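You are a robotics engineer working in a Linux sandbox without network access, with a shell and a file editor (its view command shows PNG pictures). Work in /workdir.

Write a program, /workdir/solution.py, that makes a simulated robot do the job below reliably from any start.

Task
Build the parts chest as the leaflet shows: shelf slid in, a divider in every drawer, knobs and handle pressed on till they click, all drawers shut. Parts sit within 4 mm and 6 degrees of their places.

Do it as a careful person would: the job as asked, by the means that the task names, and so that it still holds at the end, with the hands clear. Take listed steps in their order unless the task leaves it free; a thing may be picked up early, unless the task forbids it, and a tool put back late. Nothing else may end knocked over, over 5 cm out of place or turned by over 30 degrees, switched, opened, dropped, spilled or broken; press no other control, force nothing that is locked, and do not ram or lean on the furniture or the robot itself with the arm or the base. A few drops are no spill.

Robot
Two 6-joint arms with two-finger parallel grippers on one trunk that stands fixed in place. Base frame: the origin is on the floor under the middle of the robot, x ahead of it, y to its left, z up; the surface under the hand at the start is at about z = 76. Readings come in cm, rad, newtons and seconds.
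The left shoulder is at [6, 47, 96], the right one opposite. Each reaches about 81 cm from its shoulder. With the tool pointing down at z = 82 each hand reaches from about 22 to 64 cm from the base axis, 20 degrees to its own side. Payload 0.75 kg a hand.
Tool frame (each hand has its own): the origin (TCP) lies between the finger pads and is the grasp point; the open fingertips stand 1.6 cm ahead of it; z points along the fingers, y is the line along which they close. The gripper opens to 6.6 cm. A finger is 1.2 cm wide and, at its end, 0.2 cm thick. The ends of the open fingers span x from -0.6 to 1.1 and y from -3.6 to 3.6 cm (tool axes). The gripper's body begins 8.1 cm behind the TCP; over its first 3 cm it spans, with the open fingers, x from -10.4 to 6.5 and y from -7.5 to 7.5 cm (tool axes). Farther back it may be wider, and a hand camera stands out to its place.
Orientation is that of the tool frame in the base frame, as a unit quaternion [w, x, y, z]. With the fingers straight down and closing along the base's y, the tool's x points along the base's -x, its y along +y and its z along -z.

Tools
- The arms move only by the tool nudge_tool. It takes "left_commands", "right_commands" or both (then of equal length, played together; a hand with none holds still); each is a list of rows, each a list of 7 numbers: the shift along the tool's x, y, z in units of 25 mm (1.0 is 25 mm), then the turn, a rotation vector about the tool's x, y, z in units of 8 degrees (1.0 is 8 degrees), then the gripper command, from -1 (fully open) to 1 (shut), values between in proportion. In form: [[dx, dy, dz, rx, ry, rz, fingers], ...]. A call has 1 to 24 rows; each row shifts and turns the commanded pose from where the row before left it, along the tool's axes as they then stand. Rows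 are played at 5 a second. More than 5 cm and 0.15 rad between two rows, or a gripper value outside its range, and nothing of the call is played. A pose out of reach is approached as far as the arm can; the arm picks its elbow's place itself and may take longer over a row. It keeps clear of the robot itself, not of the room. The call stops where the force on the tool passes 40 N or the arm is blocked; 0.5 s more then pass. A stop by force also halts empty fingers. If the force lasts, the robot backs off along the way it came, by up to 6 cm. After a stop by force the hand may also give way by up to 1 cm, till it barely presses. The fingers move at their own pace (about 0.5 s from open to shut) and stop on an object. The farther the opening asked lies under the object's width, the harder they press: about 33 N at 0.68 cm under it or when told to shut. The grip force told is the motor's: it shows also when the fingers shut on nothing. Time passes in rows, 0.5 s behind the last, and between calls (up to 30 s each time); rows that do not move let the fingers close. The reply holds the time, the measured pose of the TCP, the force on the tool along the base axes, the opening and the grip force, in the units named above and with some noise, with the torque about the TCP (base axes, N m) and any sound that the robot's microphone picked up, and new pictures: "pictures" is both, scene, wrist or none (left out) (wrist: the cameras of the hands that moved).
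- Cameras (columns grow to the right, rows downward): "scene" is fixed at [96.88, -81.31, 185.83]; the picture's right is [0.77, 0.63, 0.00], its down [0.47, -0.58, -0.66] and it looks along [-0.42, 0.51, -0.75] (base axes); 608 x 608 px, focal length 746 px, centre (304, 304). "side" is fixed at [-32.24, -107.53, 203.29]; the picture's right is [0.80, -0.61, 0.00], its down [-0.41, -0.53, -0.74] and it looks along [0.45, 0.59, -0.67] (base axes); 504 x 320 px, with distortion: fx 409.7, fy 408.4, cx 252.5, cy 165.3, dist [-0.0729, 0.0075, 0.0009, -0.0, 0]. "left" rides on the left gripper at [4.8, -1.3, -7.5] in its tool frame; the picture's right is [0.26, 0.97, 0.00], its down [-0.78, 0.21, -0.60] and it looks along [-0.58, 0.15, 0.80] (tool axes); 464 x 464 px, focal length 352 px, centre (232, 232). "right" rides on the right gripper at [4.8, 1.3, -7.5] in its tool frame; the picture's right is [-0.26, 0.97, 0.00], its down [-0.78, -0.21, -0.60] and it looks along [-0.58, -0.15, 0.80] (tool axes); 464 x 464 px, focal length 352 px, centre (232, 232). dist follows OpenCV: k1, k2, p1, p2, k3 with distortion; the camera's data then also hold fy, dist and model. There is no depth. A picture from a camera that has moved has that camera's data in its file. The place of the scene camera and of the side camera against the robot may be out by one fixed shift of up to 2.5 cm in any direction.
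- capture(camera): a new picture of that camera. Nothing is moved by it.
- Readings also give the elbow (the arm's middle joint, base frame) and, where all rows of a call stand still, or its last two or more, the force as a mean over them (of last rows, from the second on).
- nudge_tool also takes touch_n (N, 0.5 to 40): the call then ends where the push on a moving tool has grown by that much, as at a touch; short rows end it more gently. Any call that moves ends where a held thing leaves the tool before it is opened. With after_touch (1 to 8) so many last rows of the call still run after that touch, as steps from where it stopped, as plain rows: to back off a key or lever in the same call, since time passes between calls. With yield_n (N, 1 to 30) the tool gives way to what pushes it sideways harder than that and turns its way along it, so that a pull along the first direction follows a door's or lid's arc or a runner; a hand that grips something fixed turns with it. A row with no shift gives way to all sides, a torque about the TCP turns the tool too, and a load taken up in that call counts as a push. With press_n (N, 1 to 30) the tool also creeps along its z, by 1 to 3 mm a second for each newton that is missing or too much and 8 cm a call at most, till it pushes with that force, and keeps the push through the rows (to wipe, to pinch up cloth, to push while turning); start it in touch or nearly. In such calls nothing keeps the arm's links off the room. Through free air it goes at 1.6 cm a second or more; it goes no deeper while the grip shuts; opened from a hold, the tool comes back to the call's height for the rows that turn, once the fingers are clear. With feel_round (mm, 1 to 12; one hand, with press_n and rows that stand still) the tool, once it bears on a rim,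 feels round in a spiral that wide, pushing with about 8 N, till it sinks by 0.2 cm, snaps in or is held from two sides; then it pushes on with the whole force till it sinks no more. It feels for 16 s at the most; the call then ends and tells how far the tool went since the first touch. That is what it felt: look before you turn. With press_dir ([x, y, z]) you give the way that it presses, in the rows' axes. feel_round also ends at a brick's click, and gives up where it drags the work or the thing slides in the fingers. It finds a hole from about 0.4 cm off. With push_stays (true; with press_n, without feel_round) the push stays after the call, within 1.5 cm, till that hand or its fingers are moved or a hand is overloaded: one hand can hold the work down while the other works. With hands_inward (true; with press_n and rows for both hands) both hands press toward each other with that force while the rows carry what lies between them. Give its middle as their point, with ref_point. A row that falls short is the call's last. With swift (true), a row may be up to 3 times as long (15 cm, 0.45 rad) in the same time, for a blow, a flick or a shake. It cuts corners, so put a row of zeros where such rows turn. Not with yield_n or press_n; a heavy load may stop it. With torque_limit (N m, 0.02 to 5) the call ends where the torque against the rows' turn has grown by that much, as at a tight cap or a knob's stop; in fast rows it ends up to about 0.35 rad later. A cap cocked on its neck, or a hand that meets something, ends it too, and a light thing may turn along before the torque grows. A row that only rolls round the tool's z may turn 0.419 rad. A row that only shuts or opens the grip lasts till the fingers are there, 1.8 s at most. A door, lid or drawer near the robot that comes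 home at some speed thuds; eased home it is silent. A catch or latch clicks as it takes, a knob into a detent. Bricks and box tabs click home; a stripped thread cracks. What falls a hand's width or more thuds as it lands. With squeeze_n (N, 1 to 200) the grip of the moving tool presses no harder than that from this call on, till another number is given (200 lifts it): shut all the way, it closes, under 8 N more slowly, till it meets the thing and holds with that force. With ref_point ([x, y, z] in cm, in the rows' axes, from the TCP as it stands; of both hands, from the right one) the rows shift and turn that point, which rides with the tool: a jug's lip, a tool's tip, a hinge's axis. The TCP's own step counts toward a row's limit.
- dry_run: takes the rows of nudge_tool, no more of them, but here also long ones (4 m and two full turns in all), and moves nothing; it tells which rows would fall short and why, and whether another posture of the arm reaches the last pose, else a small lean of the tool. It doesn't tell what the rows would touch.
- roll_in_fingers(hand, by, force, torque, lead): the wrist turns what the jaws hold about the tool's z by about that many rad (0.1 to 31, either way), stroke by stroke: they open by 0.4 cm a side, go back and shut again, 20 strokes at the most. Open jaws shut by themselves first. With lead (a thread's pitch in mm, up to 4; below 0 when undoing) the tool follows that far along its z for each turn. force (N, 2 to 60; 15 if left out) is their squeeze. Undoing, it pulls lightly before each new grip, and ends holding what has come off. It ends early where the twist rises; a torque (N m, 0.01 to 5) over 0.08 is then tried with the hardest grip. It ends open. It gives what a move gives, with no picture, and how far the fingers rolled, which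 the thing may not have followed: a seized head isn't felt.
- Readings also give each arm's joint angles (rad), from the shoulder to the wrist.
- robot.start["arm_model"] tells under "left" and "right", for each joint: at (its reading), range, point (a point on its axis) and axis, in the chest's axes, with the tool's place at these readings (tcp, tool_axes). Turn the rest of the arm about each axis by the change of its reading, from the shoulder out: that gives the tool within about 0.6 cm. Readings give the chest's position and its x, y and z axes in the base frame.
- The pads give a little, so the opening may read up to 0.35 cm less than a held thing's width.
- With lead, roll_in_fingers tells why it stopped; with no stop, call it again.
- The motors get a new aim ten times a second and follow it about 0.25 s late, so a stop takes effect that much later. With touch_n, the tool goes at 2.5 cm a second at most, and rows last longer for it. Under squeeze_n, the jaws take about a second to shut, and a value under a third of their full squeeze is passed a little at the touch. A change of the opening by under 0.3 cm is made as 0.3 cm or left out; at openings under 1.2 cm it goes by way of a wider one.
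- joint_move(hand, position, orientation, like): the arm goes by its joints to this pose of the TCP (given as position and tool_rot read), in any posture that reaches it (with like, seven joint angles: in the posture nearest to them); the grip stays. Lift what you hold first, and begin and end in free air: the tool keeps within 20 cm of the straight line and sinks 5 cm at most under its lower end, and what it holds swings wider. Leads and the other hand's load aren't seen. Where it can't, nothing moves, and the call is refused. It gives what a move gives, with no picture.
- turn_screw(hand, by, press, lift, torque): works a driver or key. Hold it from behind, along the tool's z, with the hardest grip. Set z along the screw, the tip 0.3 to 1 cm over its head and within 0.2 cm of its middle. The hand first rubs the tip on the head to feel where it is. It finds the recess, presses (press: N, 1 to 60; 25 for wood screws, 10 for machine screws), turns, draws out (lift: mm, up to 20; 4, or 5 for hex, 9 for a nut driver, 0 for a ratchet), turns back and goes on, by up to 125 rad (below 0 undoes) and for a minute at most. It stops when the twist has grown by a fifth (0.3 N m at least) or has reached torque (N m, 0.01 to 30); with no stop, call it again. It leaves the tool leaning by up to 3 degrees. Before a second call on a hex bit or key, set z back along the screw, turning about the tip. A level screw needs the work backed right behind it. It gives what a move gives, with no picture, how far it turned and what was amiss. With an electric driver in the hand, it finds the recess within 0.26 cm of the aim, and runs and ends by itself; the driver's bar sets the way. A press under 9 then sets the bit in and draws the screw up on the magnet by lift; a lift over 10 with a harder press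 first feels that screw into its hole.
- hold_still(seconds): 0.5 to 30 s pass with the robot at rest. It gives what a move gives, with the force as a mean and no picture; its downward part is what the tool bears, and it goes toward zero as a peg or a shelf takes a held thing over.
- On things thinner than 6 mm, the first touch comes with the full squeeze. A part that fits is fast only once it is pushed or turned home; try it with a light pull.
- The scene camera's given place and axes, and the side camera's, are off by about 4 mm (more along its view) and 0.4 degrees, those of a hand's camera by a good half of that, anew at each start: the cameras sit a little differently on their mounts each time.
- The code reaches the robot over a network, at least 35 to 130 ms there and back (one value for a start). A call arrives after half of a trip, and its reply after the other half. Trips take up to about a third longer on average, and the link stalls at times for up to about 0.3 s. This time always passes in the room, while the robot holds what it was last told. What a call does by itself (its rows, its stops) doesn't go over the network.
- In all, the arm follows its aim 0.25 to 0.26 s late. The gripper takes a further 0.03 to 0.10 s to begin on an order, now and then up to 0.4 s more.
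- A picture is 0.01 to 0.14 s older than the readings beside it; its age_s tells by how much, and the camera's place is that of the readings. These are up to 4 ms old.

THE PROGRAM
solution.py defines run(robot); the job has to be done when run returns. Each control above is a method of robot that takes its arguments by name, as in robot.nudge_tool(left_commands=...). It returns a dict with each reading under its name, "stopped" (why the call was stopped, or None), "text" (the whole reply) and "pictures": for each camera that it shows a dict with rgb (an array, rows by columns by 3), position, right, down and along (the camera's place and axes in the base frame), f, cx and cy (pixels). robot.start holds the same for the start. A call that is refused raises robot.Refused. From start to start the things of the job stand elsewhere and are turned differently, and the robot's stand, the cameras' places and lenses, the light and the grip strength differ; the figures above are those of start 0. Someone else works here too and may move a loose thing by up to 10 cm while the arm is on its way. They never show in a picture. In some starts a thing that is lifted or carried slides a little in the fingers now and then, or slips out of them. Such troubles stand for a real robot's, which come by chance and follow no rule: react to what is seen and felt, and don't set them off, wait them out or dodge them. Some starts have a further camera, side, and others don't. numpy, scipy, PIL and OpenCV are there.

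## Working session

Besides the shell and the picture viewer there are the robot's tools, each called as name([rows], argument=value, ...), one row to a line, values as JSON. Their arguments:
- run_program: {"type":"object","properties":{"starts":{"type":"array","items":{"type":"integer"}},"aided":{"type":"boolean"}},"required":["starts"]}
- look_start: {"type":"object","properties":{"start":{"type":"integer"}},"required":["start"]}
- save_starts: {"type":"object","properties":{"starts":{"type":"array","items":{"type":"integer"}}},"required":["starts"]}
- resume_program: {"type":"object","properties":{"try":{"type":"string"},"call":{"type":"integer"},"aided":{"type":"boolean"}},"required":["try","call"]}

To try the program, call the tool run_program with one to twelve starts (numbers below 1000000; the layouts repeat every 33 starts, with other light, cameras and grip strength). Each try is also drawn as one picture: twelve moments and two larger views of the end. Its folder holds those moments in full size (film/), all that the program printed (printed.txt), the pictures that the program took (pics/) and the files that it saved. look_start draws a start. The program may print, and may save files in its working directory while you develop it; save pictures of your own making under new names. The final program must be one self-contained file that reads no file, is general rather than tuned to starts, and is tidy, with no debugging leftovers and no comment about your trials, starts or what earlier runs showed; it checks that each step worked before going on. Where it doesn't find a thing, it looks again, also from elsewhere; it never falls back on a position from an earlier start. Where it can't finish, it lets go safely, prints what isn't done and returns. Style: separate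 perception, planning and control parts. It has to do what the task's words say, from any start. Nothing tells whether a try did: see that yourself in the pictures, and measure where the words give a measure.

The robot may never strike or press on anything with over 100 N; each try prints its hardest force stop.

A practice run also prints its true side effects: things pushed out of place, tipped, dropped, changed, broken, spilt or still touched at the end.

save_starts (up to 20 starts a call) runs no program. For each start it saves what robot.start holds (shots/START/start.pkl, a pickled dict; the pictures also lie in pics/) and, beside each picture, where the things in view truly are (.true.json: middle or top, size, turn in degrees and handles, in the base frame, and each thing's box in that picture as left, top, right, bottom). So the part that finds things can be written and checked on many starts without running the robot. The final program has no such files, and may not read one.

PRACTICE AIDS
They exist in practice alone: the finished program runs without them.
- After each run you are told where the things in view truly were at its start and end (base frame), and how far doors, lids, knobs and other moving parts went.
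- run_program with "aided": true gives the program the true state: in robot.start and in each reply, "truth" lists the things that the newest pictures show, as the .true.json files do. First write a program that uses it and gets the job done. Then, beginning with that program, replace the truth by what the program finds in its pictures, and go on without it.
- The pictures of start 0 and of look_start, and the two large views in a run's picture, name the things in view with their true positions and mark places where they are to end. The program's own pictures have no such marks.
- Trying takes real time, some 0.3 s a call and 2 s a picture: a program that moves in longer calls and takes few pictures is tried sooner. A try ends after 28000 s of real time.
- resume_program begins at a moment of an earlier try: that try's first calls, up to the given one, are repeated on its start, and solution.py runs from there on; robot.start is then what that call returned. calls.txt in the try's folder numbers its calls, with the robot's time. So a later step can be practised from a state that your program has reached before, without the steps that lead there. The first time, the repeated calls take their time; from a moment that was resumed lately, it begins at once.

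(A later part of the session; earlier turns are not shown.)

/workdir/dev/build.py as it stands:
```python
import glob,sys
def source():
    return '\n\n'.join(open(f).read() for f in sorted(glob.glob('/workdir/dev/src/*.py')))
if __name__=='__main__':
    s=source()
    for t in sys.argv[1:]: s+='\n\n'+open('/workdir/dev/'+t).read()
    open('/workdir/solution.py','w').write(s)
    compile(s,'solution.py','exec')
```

```bash
cd /workdir/dev; cat src/52* src/55* src/57*
```

```text
# ---------------------------------------------------------------------------
# Planning: the ways to hold each part
# ---------------------------------------------------------------------------


class Grip:
    """The tool's pose in a part's frame, given by the fingertips' place and angles in degrees.

    The hand may lean at the approach; the part then rights itself in the fingers.
    They close to the width, or to at most the slack more.
    """

    def __init__(self, tips, yaw, pitch, width, opening, cost=0.0, lean=0.0, slack=0.0, resting=np.eye(4)):
        self.pose, self.approach = (inverse(resting) @ pose(tips, tool_axes(yaw * DEG, pitch * DEG, angle * DEG))
                                    @ pose(-FINGERTIP) for angle in (0, lean))
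        self.tips, self.yaw, self.pitch, self.lean = np.array(tips, float), yaw, pitch, lean
        self.width, self.slack, self.opening, self.cost = width, slack, opening, cost

    def price(self, arm):
        return self.cost + 1.5 * arm.setbacks[self]


def lowest_tips(pitch, gap):
    """The height of the fingertips' middle when their lower corner is a gap above a surface."""
    return gap + 0.5 * abs(math.sin(pitch * DEG))


CASE_GRIPS = [Grip((0, y, CASE_TOP + lowest_tips(pitch, 0.05)), yaw, pitch, 1.4, 3.2,
                   pitch / 25 + abs(math.cos(yaw * DEG)))
              for y in (-SOCKET_Y, SOCKET_Y) for yaw in range(0, 360, 30) for pitch in (0, 20, 35)]

SHELF_GRIPS = [Grip((x * math.cos(yaw * DEG), y, SHELF_PLATE + lowest_tips(pitch, 0.15 + abs(lean) / 60)), yaw, pitch,
                    0.12, 2.0, abs(lean) / 2.5 + abs(x) / 5 + 2 * (pitch > 45), lean, abs(lean) / 35)
               for y in (-RIB_Y, RIB_Y) for yaw in (0, 180) for lean in (0, -8, 8, -16, 16, -24, 24, -31, 31)
               for x, pitch in ((0, 0), (0, 20), (0, 40), (-2.7, 25), (-2.7, 40), (-2.7, 50))
               if abs(lean) < 20 or pitch < 30]

DIVIDER_GRIPS = [Grip((0, 0, DIVIDER_TOP - 1.1), yaw, pitch, 0.16, 1.8, pitch / 20)
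                 for yaw in (90, -90) for pitch in (0, 15, 30)]

DRAWER_GRIPS = [Grip((x * math.cos(yaw * DEG), 0, z), yaw, pitch, 5.1, 6.2, abs(x) / 5 + (z > 2) * 2 + (pitch < 0))
                for yaw in (0, 180) for z in (1.4, 2.4)
                for x, pitch in ((2.3, -20), (2.3, 0), (0, 0), (0.5, 20), (1, 40), (-2.6, 25), (-2.6, 42))]

WALL_GRIPS = [Grip((x, math.sin(yaw * DEG), DRAWER_TOP - 1.1), yaw, pitch, 0.12, 2.0, 7)
              for x in (-4.1, 4.1) for yaw in (-90, 90) for pitch in (0, 25, 45)]


def knob_grip(yaw, pitch, opening, cost, gap=0.2, slack=0.0):
    middle = -X * (1.1 - 0.65 * abs(math.sin(yaw * DEG)))
    ahead = 0.4 * math.sin(pitch * DEG) * rot_z(yaw * DEG)[:, 0]
    return Grip(middle + ahead + Z * (lowest_tips(pitch, gap) - KNOB_RADIUS), yaw, pitch, 1.6, opening, cost, slack=slack)


KNOB_GRIPS = [knob_grip(yaw, pitch, opening, (pitch < 0) + (opening < 3))
              for yaw in (0, 180) for pitch in (-20, 0, 22, 40) for opening in (3.2, 2.4)]
ROUGH_KNOB_GRIPS = ([knob_grip(yaw, pitch, 3.4, 3 + pitch / 20 + 2 * (yaw % 90 == 60), slack=0.9)
                     for yaw in range(0, 360, 30) if yaw % 180 for pitch in (0, 25, 40, 49)]
                    + [knob_grip(yaw, 49, 3.2, 3) for yaw in (0, 180)]
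                    + [knob_grip(yaw, pitch, 1.9, 6, gap=0.5) for yaw in (0, 180) for pitch in (0, 20)])

LEG_GRIPS = [Grip((BAR_Z - 0.95 + 0.35 * math.sin(pitch * DEG), y, lowest_tips(pitch, 0.05)), yaw,
                  pitch * math.cos(yaw * DEG), 0.95, 2.0, (25 - pitch) / 10, resting=HANDLE_LYING)
             for y in (-SOCKET_Y, SOCKET_Y) for yaw in (0, 180) for pitch in (15, 25)]
LYING_GRIPS = ([Grip((0, y, lowest_tips(pitch, 0.05)), yaw, pitch, 0.93, 2.4, abs(y) / 2 + pitch / 20, resting=HANDLE_LYING)
                for y in (-1.8, 0, 1.8) for yaw in (-90, 90) for pitch in (0, 20, 40)]
               + [Grip((BAR_Z - 0.95 + 0.35 * math.sin(pitch * DEG) * math.cos(yaw * DEG), y, lowest_tips(pitch, 0.05)),
                       yaw, pitch, 0.95, 2.0, 2 + pitch / 20, slack=0.2, resting=HANDLE_LYING)
                  for y in (-SOCKET_Y, SOCKET_Y) for yaw in (0, 180) for pitch in (0, 20, 40)])
BAR_GRIPS = [Grip((0, 0, BAR_Z - 0.9), yaw, pitch, 0.93, 2.6, abs(pitch) / 20)
             for yaw in (-90, 90) for pitch in (-15, 0, 15, 30)]

GRIPS = {CASE: CASE_GRIPS, SHELF: SHELF_GRIPS, DIVIDER: DIVIDER_GRIPS, DRAWER: DRAWER_GRIPS,
         KNOB: KNOB_GRIPS + ROUGH_KNOB_GRIPS, HANDLE: LEG_GRIPS + LYING_GRIPS + BAR_GRIPS}
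STANCES = {KNOB: [pose(Z * KNOB_RADIUS)], HANDLE: [HANDLE_LYING, HANDLE_STANDING]}

# Where the shut fingertips bear on a part to push it home
PUSHES = {SHELF: [Grip((-4.7, y, -0.4), 0, pitch, 0, 0, abs(pitch - 36) / 10) for y in (-RIB_Y, RIB_Y) for pitch in (36, 45)],
          DRAWER: [Grip((-DRAWER_END - KNOB_LENGTH - 0.4, 0, 1.5), 0, pitch, 0, 0, abs(pitch - 36) / 10)
                   for pitch in (36, 45)],
          DIVIDER: [Grip(Z * DIVIDER_TOP, yaw, pitch, 0, 0, pitch / 10) for yaw in (0, 180) for pitch in (0, 15)],
          HANDLE: [Grip(Z * BAR_Z - WIRE_RADIUS * tool_axes(yaw * DEG, pitch * DEG)[:, 2], yaw, pitch, 0, 0,
                        abs(pitch) / 8 + abs(lean) / 15, lean)
                   for yaw in (0, 180) for pitch in (-10, 0, 10, 20) for lean in (0, -20, 20)]}


def grips_for(thing):
    """A drawer can also be taken by an end wall that has no knob."""
    walls = [grip for grip in WALL_GRIPS if thing.shape is DRAWER and (grip.tips[0] > 0 or not thing.parts(KNOB))]
    return GRIPS[thing.shape] + walls
# ---------------------------------------------------------------------------
# Planning: routes by which parts get from grip to grip, and the hands' paths
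# ---------------------------------------------------------------------------

HOVER = 3.5
MOVE_PRICE = 8.0


class NoWay(Failure):
    """Planning finds no way."""


def movable(thing):
    return thing.shape in PARTS and thing.shape is not DIVIDER and not thing.parts(DRAWER)


def hovering(tools):
    """The poses from which the hand goes down to these."""
    return shifted(tools, HOVER * (0.5 * Z - 0.5 * tools[..., :3, 2]))


def pose_costs(arm, relief, tools, opening):
    """What it costs a hand to come down to each pose."""
    costs = arm.strain(tools)
    reached = np.flatnonzero(costs < np.inf)
    above = hovering(tools[reached])
    costs[reached] = np.maximum(costs[reached], arm.strain(above)) + relief.crowding(tools[reached], opening)
    costs[reached[~relief.clears_hand(above, opening, 0.4)]] = np.inf
    return costs


def putting_costs(arm, relief, tools, opening):
    """A thing is not put down where a hand could only just take it again."""
    costs = pose_costs(arm, relief, tools, opening)
    return np.where(costs < 7, costs, np.inf)


def grip_costs(arm, relief, frames, grips):
    """A table of costs, with a row for each frame of the part and a column for each grip."""
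    return np.stack([pose_costs(arm, relief, frames @ grip.approach, grip.opening) + grip.price(arm)
                     for grip in grips], 1)


def way_costs(ways, relief, frames):
    """For each frame of a part, the costs of the ways (arm, grip, cost of going on) to take it."""
    return np.stack([pose_costs(arm, relief, frames @ grip.approach, grip.opening) + grip.price(arm) + onward
                     for arm, grip, onward in ways], 1)


def readiness(ways, relief, frames):
    return way_costs(ways, relief, frames).min(1)


def away_from(places, reach):
    def worth(relief, frames):
        gaps = np.min([np.linalg.norm(frames[:, :2, 3] - place[:2, 3], axis=1) for place in places], axis=0)
        return np.where(gaps > reach, 0.0, np.inf)
    return worth


def before_case(case, points):
    """Which points lie in the space before the case's front, where parts are slid in."""
    local = apply(inverse(case), points)
    return (local[..., 0] < 0) & (local[..., 0] > -21) & (np.abs(local[..., 1]) < 12.5)


def free_spots(world, relief, thing, step=2.0):
    """Frames at which the thing can be put down on the bare bench, and a cost for the tight, far or hindering ones."""
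    stance = max(STANCES.get(thing.shape, [np.eye(4)]), key=lambda frame: frame[2, :3] @ thing.frame[2, :3])
    places = np.stack(np.meshgrid(np.arange(world.edge + 3, 68, step), np.arange(-62, 62, step)), -1).reshape(-1, 2)
    places = np.c_[places, np.zeros(len(places))]
    places = places[relief.under(places, 1.0) == 0]
    frames = np.vstack([shifted(np.tile(flat_pose(0, 0, yaw * DEG) @ stance, (len(places), 1, 1)), places)
                        for yaw in range(0, 360, 15 if thing.shape is CASE else 30)])
    points = apply_each(frames, thing.underside)
    free = (points[..., 0].min(1) > world.edge + 1.0) & (relief.under(points, 0.8).max(1) == 0)
    frames, points = frames[free], points[free]
    costs = (2.5 * (relief.under(points, 2.0).max(1) > 0) + 1.0 * (points[..., 0].min(1) < world.edge + 3)
             + np.linalg.norm(frames[:, :3, 3] - thing.frame[:3, 3], axis=1) / 12)
    for case in world.all(CASE):
        if case is not thing:
            costs += 4.0 * before_case(case.frame, points).any(1)
    return frames, costs


def plan_move(arms, world, thing, worth):
    """The first move (arm, grip, spot) of the cheapest route to a good place, or None to leave the thing be.

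    worth gives the cost of going on from each of an array of frames, among the things of a relief.
    """
    relief = Relief(world, thing)
    unlucky = MOVE_PRICE * max(0, thing.setbacks - 2)
    staying = worth(relief, thing.frame[None])[0] + unlucky
    if staying < MOVE_PRICE:
        return None
    holds = [(arm, grip) for arm in arms for grip in grips_for(thing)]
    taking = np.array([grip_costs(arm, relief, thing.frame[None], [grip])[0, 0] for arm, grip in holds])
    spots, spot_costs = free_spots(world, relief, thing)
    near = np.linalg.norm(spots[:, :2, 3] - thing.frame[:2, 3], axis=1) < 4
    to_go = worth(relief, spots) + spot_costs + MOVE_PRICE + unlucky * near

    def costs_at(chosen, wanted):
        table = np.full((len(spots), len(holds)), np.inf)
        for index in np.flatnonzero(wanted):
            arm, grip = holds[index]
            table[chosen, index] = putting_costs(arm, relief, spots[chosen] @ grip.pose, grip.opening) + grip.price(arm)
        return table

    totals = taking + costs_at(to_go < np.inf, taking < np.inf) + to_go[:, None]
    if min(staying, np.min(totals, initial=np.inf)) > 2.5 * MOVE_PRICE and taking.min() < np.inf:
        costs = costs_at(slice(None), (taking < np.inf) | [grip.cost < 3 for _, grip in holds])
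        for _ in range(3):
            onward = np.min(costs + to_go[:, None], axis=0, initial=np.inf)
            to_go = np.minimum(to_go, np.min(costs + onward, axis=1) + spot_costs + MOVE_PRICE)
        totals = taking + costs + to_go[:, None]
    if min(staying, np.min(totals, initial=np.inf)) == np.inf:
        raise NoWay(f"no way to bring the {thing.shape.name} where it is needed")
    if staying <= np.min(totals, initial=np.inf):
        return None
    spot, hold = np.unravel_index(totals.argmin(), totals.shape)
    return (*holds[hold], spots[spot])


def plan_room(world, thing, others, plan):
    """One of some others that hinders a plan for a thing, and the worth of the places that it might go to.

    They are thought away, first singly and then more and more, until the plan works.
    """
    others = sorted(others, key=lambda other: distance(other.frame, thing.frame) + 20 * (other.shape is CASE))
    trial = copy.copy(world)
    for gone in [[other] for other in others] + [others[:count] for count in range(2, len(others) + 1)]:
        trial.things = [kept for kept in world.things if kept not in gone]
        with contextlib.suppress(NoWay):
            move, other = plan(trial), gone[-1]
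            places = [thing.frame, other.frame] + ([move[2]] if move else [])
            return other, away_from(places, 5 + np.linalg.norm(other.shape.high[:2]) + np.linalg.norm(thing.shape.high[:2]))
    raise NoWay(f"no way to bring the {thing.shape.name} where it is needed")


def setting_down(frames, hold, opening):
    """Tool poses at which a held thing rests at these frames, or as near as the bench lets the fingers go."""
    tools = frames @ inverse(hold)
    lowest = apply_each(tools, finger_points(round(opening, 1)))[..., 2].min(1)
    return shifted(tools, np.maximum(TABLE_Z + 0.03 - lowest, 0)[:, None] * Z)


def plan_put(arm, world, thing, hold, opening, worth):
    """The best spot at which a hand can put down what it holds."""
    relief = Relief(world, thing)
    spots, costs = free_spots(world, relief, thing)
    putting = pose_costs(arm, relief, setting_down(spots, hold, opening), opening)
    costs += putting + 3 * MOVE_PRICE * (putting > 7)
    good = np.flatnonzero(costs < np.inf)
    if not len(good):
        raise NoWay(f"no room to put down the {thing.shape.name}")
    if worth:
        costs[good] += np.minimum(worth(relief, spots[good]), 3 * MOVE_PRICE)
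    return spots[costs.argmin()]


def straight(start, end, step=3.5):
    whole = difference(start, end)
    count = int(max(np.linalg.norm(whole[:3]) / step, np.linalg.norm(whole[3:]) / 0.13)) + 1
    return np.array([nudged(start, whole * (index + 1) / count) for index in range(count)])


def sweeps(arm, start, end):
    """Ways between two poses that turn about the vertical, the short and the long way round."""
    turn = end[:3, :3] @ start[:3, :3].T
    short = math.atan2(turn[1, 0] - turn[0, 1], turn[0, 0] + turn[1, 1])
    tilt = rotation_vector(rot_z(-short) @ turn)
    for angle in (short, short - math.copysign(2 * math.pi, short)):
        count = int(max(distance(start, end) / 3.5, (abs(angle) + np.linalg.norm(tilt)) / 0.13)) + 1
        tools = [pose(start[:3, 3] + share * (end[:3, 3] - start[:3, 3]),
                      rot_z(share * angle) @ rotation(share * tilt) @ start[:3, :3])
                 for share in np.arange(1, count + 1) / count]
        yield np.array([arm.within_reach(tool, 59.8) for tool in tools[:-1]] + [end])


def swing(arm, start, end):
    """The way between two poses on which all joints turn evenly."""
    first, last = arm.solve(start), arm.solve(end)
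    if np.isnan([first, last]).any():
        return end[None]
    count = int(np.sum(np.abs(last - first) * (14, 14, 10, 5, 7, 5))) + 1
    return np.array([arm.forward(first + (last - first) * (index + 1) / count) for index in range(count)])


def halved(start, tools):
    """The poses of a way from a start together with those halfway between them."""
    return np.vstack([tools, (np.vstack([start[None], tools[:-1]]) + tools) / 2])


def body_balls(arm, tool, opening):
    """Centres and radii of balls that cover a hand and, if its arm is given, the forearm."""
    fingers = finger_points(round(opening, 1))
    centres = [apply(tool, BALLS), apply(tool, fingers)]
    radii = [np.full(len(BALLS), BALL_RADIUS), np.zeros(len(fingers))]
    if arm is not None:
        elbow, wrist = arm.chain(arm.solve(tool))[2][2:4]
        centres.append(np.linspace(wrist, elbow, 8))
        radii.append(np.full(8, 4.5))
    return np.vstack(centres), np.concatenate(radii)


def gap_between(first, second):
    (centres_a, radii_a), (centres_b, radii_b) = first, second
    return float(np.nanmin(np.linalg.norm(centres_a[:, None] - centres_b, axis=2) - radii_a[:, None] - radii_b))


def plan_path(arm, relief, other, start, goal, opening, load=None, level_load=False):
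    """Tool poses from start to goal over the things between: legs at whose ends the hand should pause.

    other are the balls of the other arm. load is the underside of what the hand holds, in the tool's frame.
    """
    def clear(tools, margin):
        free = relief.clears_hand(tools, opening, margin, margin)
        return free if load is None else free & relief.clears(tools, load, margin, floor=min(margin, 0.8))

    def gap(tools):
        return min(gap_between(body_balls(arm, tool, opening), other) for tool in tools)

    def smooth(tools):
        q = arm.solve(tools)
        return np.all(arm.room(q[1:]) > 0.02) and np.all(np.abs(np.diff(q, axis=0)) < 0.5) and np.all(q[1:, 4] > 0.1)

    def stops(end, margin):
        """The end and the poses above it or nearer the shoulder, that are in free air and in a clear line with it."""
        inward = unit((arm.shoulder - end[:3, 3]) * (1, 1, 0))
        poses = [arm.within_reach(shifted(end, Z * rise + inward * back))
                 for rise in (1.5, 3, 5, 8, 12, 17, 24) for back in (0, 5, 13)]
        lines = [straight(end, stop, 1.0) for stop, free in zip(poses, clear(np.array(poses), margin)) if free]
        return ([end] * bool(clear(end[None], margin)[0])
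                + [line[-1] for line in lines if smooth(line) and clear(line[1:], 0.0).all()])

    def length(pair):
        corners = (start, *pair, goal)
        return sum(1.5 * math.sqrt(gone) + gone for gone in map(distance, corners, corners[1:]))

    least_gap = min(3.0, gap([start, goal]) - 0.5)
    for margin in (1.4, 0.6):
        for up, over in sorted(itertools.product(stops(start, margin), stops(goal, margin)), key=length):
            for middle in itertools.chain(sweeps(arm, up, over), [] if level_load else [swing(arm, up, over)]):
                if clear(halved(up, middle), margin).all() and smooth(np.vstack([up[None], middle])):
                    legs = [straight(start, up)] * (up is not start) + [middle] + [straight(over, goal)] * (over is not goal)
                    if gap(np.vstack(legs)) > least_gap:
                        return legs
    raise NoWay(f"no clear path for the {arm.side} hand")
# ---------------------------------------------------------------------------
# Planning: where the parts belong and how the hands get them there
# ---------------------------------------------------------------------------

SHELF_SEAT = pose((0.05, 0, CASE_LEDGE))
DIVIDER_SEAT = pose(GROOVE)
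KNOB_SEAT = pose(HOLE)
BAYS = [pose((0.1, y, z)) for z in (CASE_FLOOR, CASE_LEDGE + SHELF_PLATE) for y in (-BAY_PITCH, 0, BAY_PITCH)]
HANDLE_SEAT = pose((0, 0, SOCKET_TOP))
MOUTH_GAP = 1.0


def twins(seat):
    """The seats of a part that is the same either way round."""
    return [seat, turned(seat)]


def shortfall(tool, opening):
    """How far a tool pose, given in the case's frame, has to be drawn back to stay before the case's front."""
    fingers, balls = apply(tool, finger_points(round(opening, 1))), apply(tool, BALLS) + BALL_RADIUS * (X - Z)
    points = np.vstack([fingers[fingers[:, 2] < CASE_TOP + 1], balls[balls[:, 2] < SOCKET_TOP]])
    return max(0.0, np.max(points[:, 0], initial=-np.inf) - CASE_FRONT + 0.4)


def mouth_depth(shape, seat):
    """How far a part slides from where its back meets the case's front to its seat."""
    return seat[0, 3] + shape.high[0] - CASE_FRONT


def slide_stations(shape, seat, grip):
    """Tool poses in the case's frame at which a part starts to slide in and at which it is let go."""
    tool = seat @ grip.pose
    short = shortfall(tool, grip.opening)
    if seat[0, 3] - short < CASE_FRONT + 1.0:
        return []
    return [shifted(tool, -X * back) for back in (mouth_depth(shape, seat) + MOUTH_GAP, short)]


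def station_costs(arm, relief, targets, stations, opening):
    """For each frame of the target, the cost of working at the most awkward of some tool poses on it."""
    if not stations:
        return np.full(len(targets), np.inf)
    costs = np.max([arm.strain(targets @ station) for station in stations], axis=0)
    reached = np.flatnonzero(costs < np.inf)
    costs[reached] += np.max([relief.crowding(targets[reached] @ station, opening) for station in stations], axis=0)
    return costs


def slide_costs(arm, relief, cases, shape, seats, grips):
    """The cost of sliding a part into the case: a row for each frame of the case and a column for each grip."""
    costs = np.stack([np.min([station_costs(arm, relief, cases, slide_stations(shape, seat, grip), grip.opening)
                              for seat in seats], axis=0) for grip in grips], 1)
    reached = np.flatnonzero(costs.min(1) < np.inf)
    waiting = shifted(seats[0], -X * (mouth_depth(shape, seats[0]) + 2 * MOUTH_GAP) + 0.7 * Z)
    costs[reached[~relief.clears(cases[reached] @ waiting, shape.underside, 0.6)]] = np.inf
    return costs


def handle_costs(arm, relief, cases, grip):
    """The cost of setting the handle on cases at these frames: a column for each way round."""
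    return np.stack([station_costs(arm, relief, cases, [shifted(seat @ grip.pose, Z * z) for z in (0.3, 3)], grip.opening)
                     for seat in twins(HANDLE_SEAT)], 1)


def divider_costs(arm, relief, drawers, grip):
    """The cost of setting a divider into drawers at these frames: a column for each way round."""
    seated = [drawers @ seat @ grip.pose for seat in twins(DIVIDER_SEAT)]
    return np.stack([np.maximum(pose_costs(arm, relief, tools, grip.opening), arm.strain(shifted(tools, Z * (DRAWER_TOP + 2))))
                     for tools in seated], 1)


def plan_watch(arm, relief, blockers, bodies, sights, bearings):
    """A pose from which an open hand's camera sees most of some points, best along one of the bearings.

    blockers are the solids that may hide them, bodies the balls of the other arm that it has to keep off.
    """
    middle = sights.mean(0)
    options = list(itertools.product(np.arange(-180, 180, 15) * DEG, (-10, 5, 20, 35), (0, -25, 25), (17, 21, 26, 32)))
    tools = np.array([pose(axes=tool_axes(yaw, pitch * DEG, lean * DEG)) for yaw, pitch, lean, _ in options])
    reach = np.array([option[3] for option in options])
    rays = (tools @ arm.mount)[:, :3, :3] @ unit([0, -0.12, 1])
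    eyes = middle - rays * reach[:, None]
    tools[:, :3, 3] = eyes - tools[:, :3, :3] @ arm.mount[:3, 3]
    costs = arm.strain(tools) + reach / 4 + 6 * (1 - np.max(rays @ np.transpose(bearings), axis=1))
    costs[~relief.clears_hand(tools, 6.6, 1.6, 1.6)] = np.inf
    best = (np.inf, None)
    for index in np.argsort(costs):
        if costs[index] >= best[0]:
            break
        gap = min(gap_between(body_balls(arm, tools[index], 6.6), body) for body in bodies)
        if gap > 4:
            best = min(best, (costs[index] + 12 * blockers.hide(eyes[index], sights).mean(), index))
    if best[1] is None:
        raise NoWay(f"the {arm.side} hand finds no place to watch from")
    return tools[best[1]]


def meeting_rolls(drawer_tool, knob_tool):
    """The rolls of the knob at which the two hands pass each other, with a cost for each.

    The tools' poses are given in the frames of the parts that they hold.
    """
    holder = body_balls(None, drawer_tool, 5.1)
    gaps = {roll: gap_between(holder, body_balls(None, KNOB_SEAT @ pose(axes=rot_x(roll * DEG)) @ knob_tool, 3.2))
            for roll in (-60, -45, -30, 30, 45, 60)}
    return [(roll, abs(roll) / 25 + max(0.0, 4.0 - gap)) for roll, gap in gaps.items() if gap > 2.0]


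def plan_meeting(holder, presser, relief, edge, drawer_tool, knob_tool):
    """Where in the air two hands best press a knob on: the drawer's frame and the knob's seat."""
    level = np.array([flat_pose(x, y, yaw * DEG, TABLE_Z + height) for x in edge + np.array([4, 7, 10, 13])
                      for y in (0, 8, 16) for yaw in range(60, 121, 15) for height in (4.5, 6.5, 9, 13)])
    best = (np.inf, None, None)
    for (roll, cost), share in itertools.product(meeting_rolls(drawer_tool, knob_tool), (0, 0.5)):
        frames = level @ pose(axes=rot_x(-share * roll * DEG))
        seat = KNOB_SEAT @ pose(axes=rot_x(roll * DEG))
        totals = (cost + share + (frames[:, 2, 3] - TABLE_Z) / 3 + 3 * ramp(frames[:, 0, 3], edge + 9, edge + 4)
                  + station_costs(holder, relief, frames, [drawer_tool, shifted(drawer_tool, -3 * X)], 6.6)
                  + station_costs(presser, relief, frames, [shifted(seat @ knob_tool, X * x) for x in (-4, 3)], 3.2))
        totals[~relief.clears(frames, DRAWER.underside, 1.2, floor=1.2)] = np.inf
        best = min(best, (totals.min(), frames[totals.argmin()], seat), key=lambda entry: entry[0])
    if best[0] == np.inf:
        raise NoWay("no room for the hands to meet")
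    return best[1:]
```

```bash
cd /workdir/dev; cat src/58* src/48* src/47* src/00*; cat devtail.py e11.py lg.sh
```

```text
# ---------------------------------------------------------------------------
# Planning: where things have to stand for each step, and which hand takes them how
# ---------------------------------------------------------------------------

STORE_Y, WATCHED_Y = 17.0, -15.0
WAYS_IN = {SHELF: X, DRAWER: X, DIVIDER: -Z, HANDLE: -Z}


def finite_ways(arm, grips, costs):
    return [(arm, grip, cost) for grip, cost in zip(grips, costs) if cost < np.inf]


def push_poses(part, push, short):
    """Tool poses on a part's target: to look at the part from, to start pushing at and to end at."""
    start, end = (shifted(part.seat @ push.approach, -WAYS_IN[part.shape] * back) for back in (short + 0.6, -0.3))
    return hovering(shifted(start, -WAYS_IN[part.shape] * 1.2)), start, end


def push_costs(ways, part, relief, targets):
    """The cost of pushing a part home: a row for each frame of its target and a column for each way (arm, push)."""
    return np.stack([station_costs(arm, relief, targets, push_poses(part, push, distance(part.frame, part.seat)), 1.0)
                     + push.price(arm) for arm, push in ways], 1)


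class Stations:
    """The costs of the places at which the steps may be done, and the ways (arm, grip, cost of going on) to do them.

    The right arm fits the shelf, the dividers and the knobs; the left one holds the drawers and slides them in.
    """

    def __init__(self, world, left, right):
        self.world, self.left, self.right = world, left, right

    def case_for_drawers(self, relief, frames):
        """Once filled the case stays, so the handle has to be set on there too, and must not lie close to it."""
        costs = 1.5 * np.max([slide_costs(self.left, relief, frames, DRAWER, [bay], DRAWER_GRIPS[5:6])[:, 0]
                              for bay in BAYS[:3:2]], axis=0)
        good = np.flatnonzero(costs < np.inf)
        arms, cases = (self.left, self.right), frames[good]
        grips = BAR_GRIPS if any(handle.frame[2, 2] > 0.5 for handle in self.world.all(HANDLE)) else LEG_GRIPS
        costs[good] += 0.7 * np.min([handle_costs(arm, relief, cases, grip) for arm in arms for grip in grips], (0, 2))
        costs[good] += 0.3 * np.min([arm.strain(cases @ shifted(HANDLE_SEAT @ push.approach, 4 * Z)) + push.cost
                                     for arm in arms for push in PUSHES[HANDLE]], axis=0)
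        for handle in self.world.all(HANDLE):
            costs[good] += 12 * ramp(np.linalg.norm(cases[:, :2, 3] - handle.frame[:2, 3], axis=1), 19, 13)
        return costs

    def case_for_shelf(self, relief, frames):
        """The left hand has to be able to look into the case's front."""
        costs = 1.5 * slide_costs(self.right, relief, frames, SHELF, [SHELF_SEAT], SHELF_GRIPS[3:5]).max(1)
        costs[(frames[:, 1, 3] < WATCHED_Y) | (frames[:, 1, 0] > 0.6)] = np.inf
        good = np.flatnonzero(costs < np.inf)
        costs[good] += np.minimum(self.case_for_drawers(relief, frames[good]), MOVE_PRICE)
        return costs

    def shelf_ways(self, relief, case):
        costs = slide_costs(self.right, relief, case.frame[None], SHELF, twins(SHELF_SEAT), SHELF_GRIPS)[0]
        return finite_ways(self.right, SHELF_GRIPS, costs)

    def dividing_costs(self, ways, relief, drawers):
        costs = np.stack([divider_costs(arm, relief, drawers, grip).min(1) + cost for arm, grip, cost in ways], 1)
        return np.where(drawers[:, 1:2, 3] > WATCHED_Y, costs, np.inf)

    def stored(self, ways):
        return lambda relief, frames: readiness(ways, relief, frames) + 2 * MOVE_PRICE * (frames[:, 1, 3] < STORE_Y)

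    @property
    def holding_ways(self):
        """A drawer that gets its knob is held at its back, best with the camera looking at its front."""
        return [(self.left, grip, 10.0 * (grip.yaw == 0)) for grip in DRAWER_GRIPS
                if grip.tips[0] > 2 and grip.tips[2] < 2 and grip.pitch in (-20, 42)]

    @property
    def knob_ways(self):
        return [(self.right, grip, (grip.pitch - 22) / 6) for grip in KNOB_GRIPS if grip.yaw == 0 and grip.pitch >= 20]

    @property
    def sliding_ways(self):
        return [(self.left, grip, 0.0) for grip in DRAWER_GRIPS[5:7]]

    def bay_ways(self, relief, case, bay):
        costs = slide_costs(self.left, relief, case.frame[None], DRAWER, [bay], DRAWER_GRIPS)[0]
        return finite_ways(self.left, DRAWER_GRIPS, costs)

    def handle_ways(self, relief, case):
        grips = LEG_GRIPS + BAR_GRIPS
        return [way for arm in (self.left, self.right) for way in finite_ways(
            arm, grips, [handle_costs(arm, relief, case.frame[None], grip).min() for grip in grips])]

    def readiest(self, things, worth):
        """The thing that stands best for a step, or else the one that is easiest to move."""
        def rank(thing):
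            relief, frames = Relief(self.world, thing), thing.frame[None]
            ease = min(grip_costs(arm, relief, frames, grips_for(thing)).min() for arm in (self.left, self.right))
            return min(worth(relief, frames)[0], 2 * MOVE_PRICE + ease + thing.frame[1, 3] / 20) + 3 * thing.setbacks
        return min(things, key=rank)
# ---------------------------------------------------------------------------
# Perception: measuring one thing in a picture from close by
# ---------------------------------------------------------------------------


def fit_standing(thing, view, others):
    """The frame of a thing that stands on the bench, or None if it is not near its known place."""
    tilts = tilting_ways(0.15, 1.5 * DEG) if thing.shape in (SHELF, HANDLE) else tilting_ways(0.08, 0.2 * DEG)
    ways = level_ways(0.3, (6 if thing.shape is KNOB else 3) * DEG) + tilts
    frame, support, count = fit_widely(thing.look, thing.frame, [view], ways, others)
    if thing.shape is KNOB and support < 0.9:
        frame, support, count = refit_knob((frame, support, count), thing.frame, [view], ways, others)
    log("measure", thing.shape.name, desc(frame), dd(thing.frame, frame), round(support, 2), count)
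    shot("m", view, thing.placed(frame))
    return frame if support > (0.45 if distance(frame, thing.frame) < 0.4 else 0.62) else None


def fit_held(thing, frame, view, others):
    """The frame of the thing between the fingers, which may have slid from where it was believed to be."""
    ways = held_ways(view.tool, frame, 0.2, 3 * DEG, (3 if thing.shape is CASE else 1) * DEG)
    fits = [fit_widely(thing.look, frame, [view], ways, others)]
    if fits[0][1] < 0.72:
        fits += [fit_edges(thing.look, shifted(frame, view.tool[:3, :3] @ (x, 0, z)), [view], ways, others)
                 for x, z in ((1.1, 0), (0.9, 0.9), (0, 1.1), (-0.9, 0.9), (-1.1, 0))]
    fitted, support, count = max(fits, key=lambda fit: fit[1] - 2 / (fit[2] + 1) + 0.08 * (fit is fits[0]))
    log("hold", thing.shape.name, dd(frame, fitted), round(support, 2), count, len(fits))
    shot("h", view, thing.placed(fitted))
    return fitted if support > 0.5 else frame


def fit_seated(part, target, frame, way, view):
    """How far a part is short of its seat on a target at some frame, or None if it does not show there."""
    others = [(target.shape, frame)] + [entry for other in target.fitted if other is not part
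                                        for entry in other.placed(frame @ other.frame) if entry[0].opaque]
    ways = [np.r_[frame[:3, :3] @ axis * (0.3 if axis @ way else 0.07), 0, 0, 0] for axis in np.eye(3)]
    ways.append(np.r_[0, 0, 0, Z * 0.7 * DEG])
    fitted, support, count = fit_widely(part.look, frame @ part.frame, [view], ways, others)
    log("seated", part.shape.name, dd(frame @ part.seat, fitted), round(support, 2), count, true_offset(None, part.shape, target, part.seat))
    shot("home", view, part.placed(fitted))
    return float((part.seat - inverse(frame) @ fitted)[:3, 3] @ way) if support > 0.55 and count >= 8 else None
# ---------------------------------------------------------------------------
# Perception: keeping stock of what stands where
# ---------------------------------------------------------------------------

STOCK = {LEAFLET: 1, CASE: 1, LONG_STRIP: 1, RACK: 1, SHORT_STRIP: 1, REST: 1,
         DIVIDER: 6, DRAWER: 6, SHELF: 1, KNOB: 6, HANDLE: 1}
PARTS = (CASE, SHELF, DIVIDER, KNOB, DRAWER, HANDLE)


class Thing:
    """A loose thing or a part of one. The frames of its fitted parts are told in its own."""

    def __init__(self, shape):
        self.shape, self.frame, self.fitted = shape, np.eye(4), []
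        self.seat, self.home, self.setbacks = None, False, 0

    def placed(self, frame=None):
        frame = self.frame if frame is None else frame
        return [(self.shape, frame)] + [entry for part in self.fitted for entry in part.placed(frame @ part.frame)]

    @property
    def look(self):
        """The shape that it shows. Drawers have too much play in their bays to serve as marks of the case."""
        whole = self.shape
        for part in self.fitted:
            whole = whole.joined(part.look, part.frame[:3, 3], part.home and part.shape not in (DRAWER, HANDLE))
        return whole

    def parts(self, shape):
        return [part for part in self.fitted if part.shape is shape]

    @property
    def underside(self):
        return np.vstack([apply(seat, shape.underside) for shape, seat in self.placed(np.eye(4))
                          if shape is self.shape or shape is KNOB])


class World:
    """The things on the bench and in the hands, and those that have gone from their last known places."""

    def __init__(self):
        self.things, self.lost = [], []
        self.edge, self.clutter, self.blind = None, np.zeros((0, 2)), np.zeros((0, 2))

    def all(self, shape):
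        return [thing for thing in self.things if thing.shape is shape]

    def placed(self, *without):
        return [entry for thing in self.things if thing not in without for entry in thing.placed()]

    def lacking(self, shape):
        entries = self.placed() + [entry for thing in self.lost for entry in thing.placed()[1:]]
        return STOCK[shape] - sum(entry[0] is shape for entry in entries)

    def lose(self, thing):
        if thing in self.things:
            self.things.remove(thing)
            self.lost.append(thing)

    def regain(self, thing):
        self.lost.remove(thing)
        self.things.append(thing)

    def nearest_lost(self, shape, frame):
        """The distance to the nearest lost thing of a shape, and that thing."""
        return min(((distance(thing.frame, frame), thing) for thing in self.lost if thing.shape is shape),
                   key=lambda entry: entry[0], default=(math.inf, None))

    def fit(self, part, target, seat, short=0 * Z):
        self.things.remove(part)
        part.seat, part.frame, part.home = seat, shifted(seat, short), not np.any(short)
        target.fitted.append(part)

    def unfit(self, part, target):
        target.fitted.remove(part)
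        part.frame = target.frame @ part.frame
        self.lost.append(part)


def confirm_things(world, finder, held):
    """Sharpens the poses of the things that the views bear out, and loses those that they deny."""
    for thing in [thing for thing in world.things if thing not in held]:
        frame, support, count = finder.fit(thing.look, thing.frame, level_ways(0.2, 2 * DEG))
        if thing.shape is KNOB and 0.55 < support < 0.85:
            frame, support, count = refit_knob((frame, support, count), frame, nearest_views(finder.views, frame, 3),
                                               level_ways(0.15, 7 * DEG), finder.blockers(frame))
        log("confirm", thing.shape.name, dd(thing.frame, frame), round(support, 2), count)
        if count >= 12 and support < 0.55:
            world.lose(thing)
        elif count >= 12:
            thing.frame = finder.faced(thing, frame, 6) if thing.shape in (CASE, DRAWER) and not thing.fitted else frame


def search_things(world, finder, shape):
    """Finds those that are lacking of a shape; each is taken for the lost one that was nearest."""
    frames = finder.find(shape, world.lacking(shape))
    for frame in sorted(frames, key=lambda found: world.nearest_lost(shape, found)[0]):
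        known = world.nearest_lost(shape, frame)[1]
        thing = known or Thing(shape)
        if shape in (CASE, DRAWER):
            frame = finder.faced(thing, frame, 6 if known or shape is DRAWER else 0)
        log("found", shape.name, desc(frame), known and dd(known.frame, frame))
        thing.frame = frame
        if known:
            world.lost.remove(known)
        world.things.append(thing)


def take_stock(world, views, held=()):
    finder = Finder(views, world)
    world.edge = world.edge or finder.bench_edge()
    confirm_things(world, finder, held)
    for shape in STOCK:
        if world.lacking(shape) > 0:
            search_things(world, finder, shape)
        for thing in [thing for thing in world.lost if thing.shape is shape and shape not in PARTS]:
            world.regain(thing)
    if not held:
        world.clutter = finder.clutter()
        world.blind = finder.blind_spots() if any(map(world.lacking, PARTS)) else np.zeros((0, 2))
"""Builds the parts chest: shelf, six dividers, six knobs, six drawers and the handle, in this order."""

import collections
import contextlib
import copy
import functools
import itertools
import math

import cv2
import numpy as np

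cv2.setNumThreads(1)


class Failure(Exception):
    """A step did not work."""
import pickle, time
np.set_printoptions(precision=2, suppress=True, linewidth=200)
CALLS = []
class Spy:
    """logs all calls (without pixels, which the run folder keeps)"""
    def __init__(s, robot): s.r = robot; s.start = robot.start; s.Refused = robot.Refused; s.last = robot.start
    def __getattr__(s, name):
        f = getattr(s.r, name)
        def call(**kw):
            rep = f(**kw); s.last = rep
            CALLS.append((name, kw, {k: v for k, v in rep.items() if k != 'pictures'}))
            return rep
        return call
LOGF = open('log.txt', 'w', buffering=1)
T0 = time.time()
def log(*a):
    if a[0] in ('=====', 'FAILURE'): a += (f'cpu{time.process_time():.0f} w{time.time() - T0:.0f}',)
    print(f'[{len(CALLS)}]', *a, file=LOGF)
_pp = plan_path
def plan_path(arm, relief, other, start, goal, opening, load=None, level_load=False):
    try: return _pp(arm, relief, other, start, goal, opening, load, level_load)
    except NoWay:
        def info(T):
            c = [m for m in (1.4, .6, 0, -.5) if relief.clears_hand(T[None], opening, max(m, 0), m)[0] and (load is None or relief.clears(T[None], load, max(m, 0), floor=min(m, .8))[0])]
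            return f'p{T[:3,3].round(0)} z{T[:3,2].round(1)} q{arm.solve(T).round(1)} clear{c[:1]} gap{gap_between(body_balls(arm,T,opening),other):.0f}'
        log('NOPATH', arm.side, load is not None, info(start)); log('NOPATH', info(goal))
        raise
SAVED = {}; BIN = open('shots.bin', 'wb')
def keep(tag, views):
    for v in (views if isinstance(views, list) else [views]):
        if not hasattr(v, 'at'):
            b = cv2.imencode('.png', v.rgb)[1].tobytes(); v.at = (BIN.tell(), len(b)); BIN.write(b); BIN.flush()
        SAVED.setdefault(tag, []).append(dict(at=v.at, side=v.arm.side if v.arm else None, motors=v.motors, opening=v.opening, camera=v.camera, f=v.focal, call=len(CALLS)))
FITS = []
def shot(tag, view, placed=()):
    keep(tag, view); FITS.append((tag, len(SAVED[tag]) - 1, [(s.name, f.copy()) for s, f in placed]))
def desc(F): return np.r_[F[:3, 3], yaw_of(F) / DEG, np.degrees(np.arccos(np.clip(F[2, 2], -1, 1)))]
def dd(A, B):
    d = difference(np.eye(4), inverse(A) @ B); return np.r_[d[:3], d[3:] / DEG].round(2)
def dump(rig):
    pickle.dump(dict(calls=CALLS, saved=SAVED, cal={s: h.arm.calibration for s, h in rig.hands.items()}, white={s: h.arm.bench_colour for s, h in rig.hands.items()}, fits=FITS), open('dump.pkl', 'wb'))
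def truth(rig, name):
    return [t for t in rig.robot.last.get('truth', []) if name in t['name']]
def where():
    import traceback,sys
    return '>'.join(f.name for f in traceback.extract_tb(sys.exc_info()[2])[1:])
def run(robot):
    rig = Rig(Spy(robot))
    try: experiment(rig)
    except Exception:
        import traceback; log(traceback.format_exc()); print(traceback.format_exc().splitlines()[-1][-150:])
    finally: dump(rig)
def usecal(rig, name):
    for s, c in pickle.load(open('/workdir/dev/' + name, 'rb')).items(): rig.hands[s].arm.set_calibration(c)
def st(h, tag=''):
    log(tag, h.side, 'p', h.tool[:3, 3], 'aim', h.arm.forward(h.aim + h.arm.offsets + h.sag)[:3, 3], 'F', h.force, 'open', h.opening, h.squeeze, h.rig.robot.last['stopped'], *[f'{k}={v}' for k, v in h.rig.robot.last.items() if 'allow' not in k and not k.startswith('left j') and k.split('_')[0] not in ('left', 'right', 'clock', 'text', 'pictures', 'stopped', 'chest position', 'chest axes', 'truth')])
NAMES = {'case': 'case', 'shelf': 'ribbed shelf', 'drawer': 'steel drawer', 'divider': 'drawer divider', 'knob': 'red knob', 'handle': 'handle'}
def last_truth():
    for n, kw, r in CALLS[::-1]:
        if r.get('truth'): return r['truth']
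    return []
def true_of(shape, frame):
    c = apply(frame, shape.middle); T = last_truth(); T = T['things'] if isinstance(T, dict) else T
    T = [t for t in T if NAMES[shape.name] in t['name'] and 'strip' not in t['name']]
    return min(T, key=lambda t: np.linalg.norm(t['centre'] - c)) if T else None
def true_offset(w, shape, target, seat, frame=None):
    """true centre of the part from its seated centre, in the target's axes"""
    a, b = true_of(shape, target.frame @ seat if frame is None else frame), true_of(target.shape, target.frame)
    if not a or not b: return None
    R = target.frame[:3, :3]
    if R[2, 2] > 0.999:
        yaw = (b['yaw'] + 90) * DEG; yaw += math.pi * (abs(wrap(yaw - yaw_of(target.frame))) > 1.6)
        if abs(wrap(yaw - yaw_of(target.frame))) < 0.1: R = rot_z(yaw)
    return (R.T @ (np.array(a['centre']) - b['centre']) + target.shape.middle - apply(seat, shape.middle)).round(2)
def report(d, views):
    est = apply(inverse(d.anchor) @ d.part.frame, d.part.shape.middle) - apply(d.seat, d.part.shape.middle)
    tr = true_offset(None, d.part.shape, d.target, d.seat, d.part.frame)
    log('SIGHT', d.part.shape.name, 'lead', d.offset(), 'rot', dd(d.anchor @ d.seat, d.part.frame)[3:], 'ERR', None if tr is None else (est - tr).round(2))
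    for v in views:
        own = v.arm is d.hand.arm; T = d.anchor if own else d.target.frame
        shot('o' if own else 'w', v, d.target.placed(T) + d.part.placed(T @ inverse(d.anchor) @ d.part.frame))
def extras(r):
    return [l[:200] for l in r['text'].splitlines() if not l.startswith(('left_', 'right_', 'chest', 'clock', 'stops so', 'left joints', 'right joints', 'truth'))]
def yaw_of(frame): return math.atan2(frame[1, 0], frame[0, 0])
def wrap(angle): return (angle + math.pi) % (2 * math.pi) - math.pi
def experiment(rig):
    b = Builder(rig)
    try: b.build(); b.let_go()
    finally:
        pickle.dump([(s.name, F) for s, F in b.world.placed()], open('end.pkl', 'wb'))
        n = open('log.txt').read().count('FAILURE')
        print(len(CALLS), 'calls', n, 'failures; left', len(b.undone()))
#!/bin/bash
# lg.sh RUN [from to [level]]  level 0: steps, 1: +takes, 2: +details, 3: all
case ${4:-1} in
0) P='FAILURE\|NOPATH\|MAKE\|Trace\|Error';;
1) P='FAILURE\|NOPATH\|MAKE\|Trace\|Error\|TAKE\|PUT\|=====\|PUSH HOME\|peek';;
2) P='FAILURE\|NOPATH\|MAKE\|Trace\|Error\|TAKE\|PUT\|=====\|PUSH\|ENTERED\|seated\|measure\|hold \|found\|SLID\|DOWN\|closed\|FACING\|MEET';;
*) P='.';;
esac
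cat /workdir/runs/$1/log.txt | awk -v a=${2:-0} -v b=${3:-99999} '{n=substr($1,2)+0; if(n>=a&&n<=b)print}' | grep "$P" | sed -E 's/(\.[0-9]{2})[0-9]+/\1/g;s/  */ /g;s/\[ /[/g;s/ \]/]/g;s/-?0\.( |\])/0\1/g;s/ None$//;s/===== /= /;s/^\[([0-9]+)\]/\1/' | cut -c1-${W:-140}
```

```bash
cd /workdir/dev; python3 build.py devtail.py e11.py; wc /workdir/solution.py; free -m; cat /tmp/s0 /tmp/s1 | cut -c1-150
```

```text
  2913  17280 145362 /workdir/solution.py
               total        used        free      shared  buff/cache   available
Mem:            3984         492        3371          13         356        3492
Swap:              0           0           0
```

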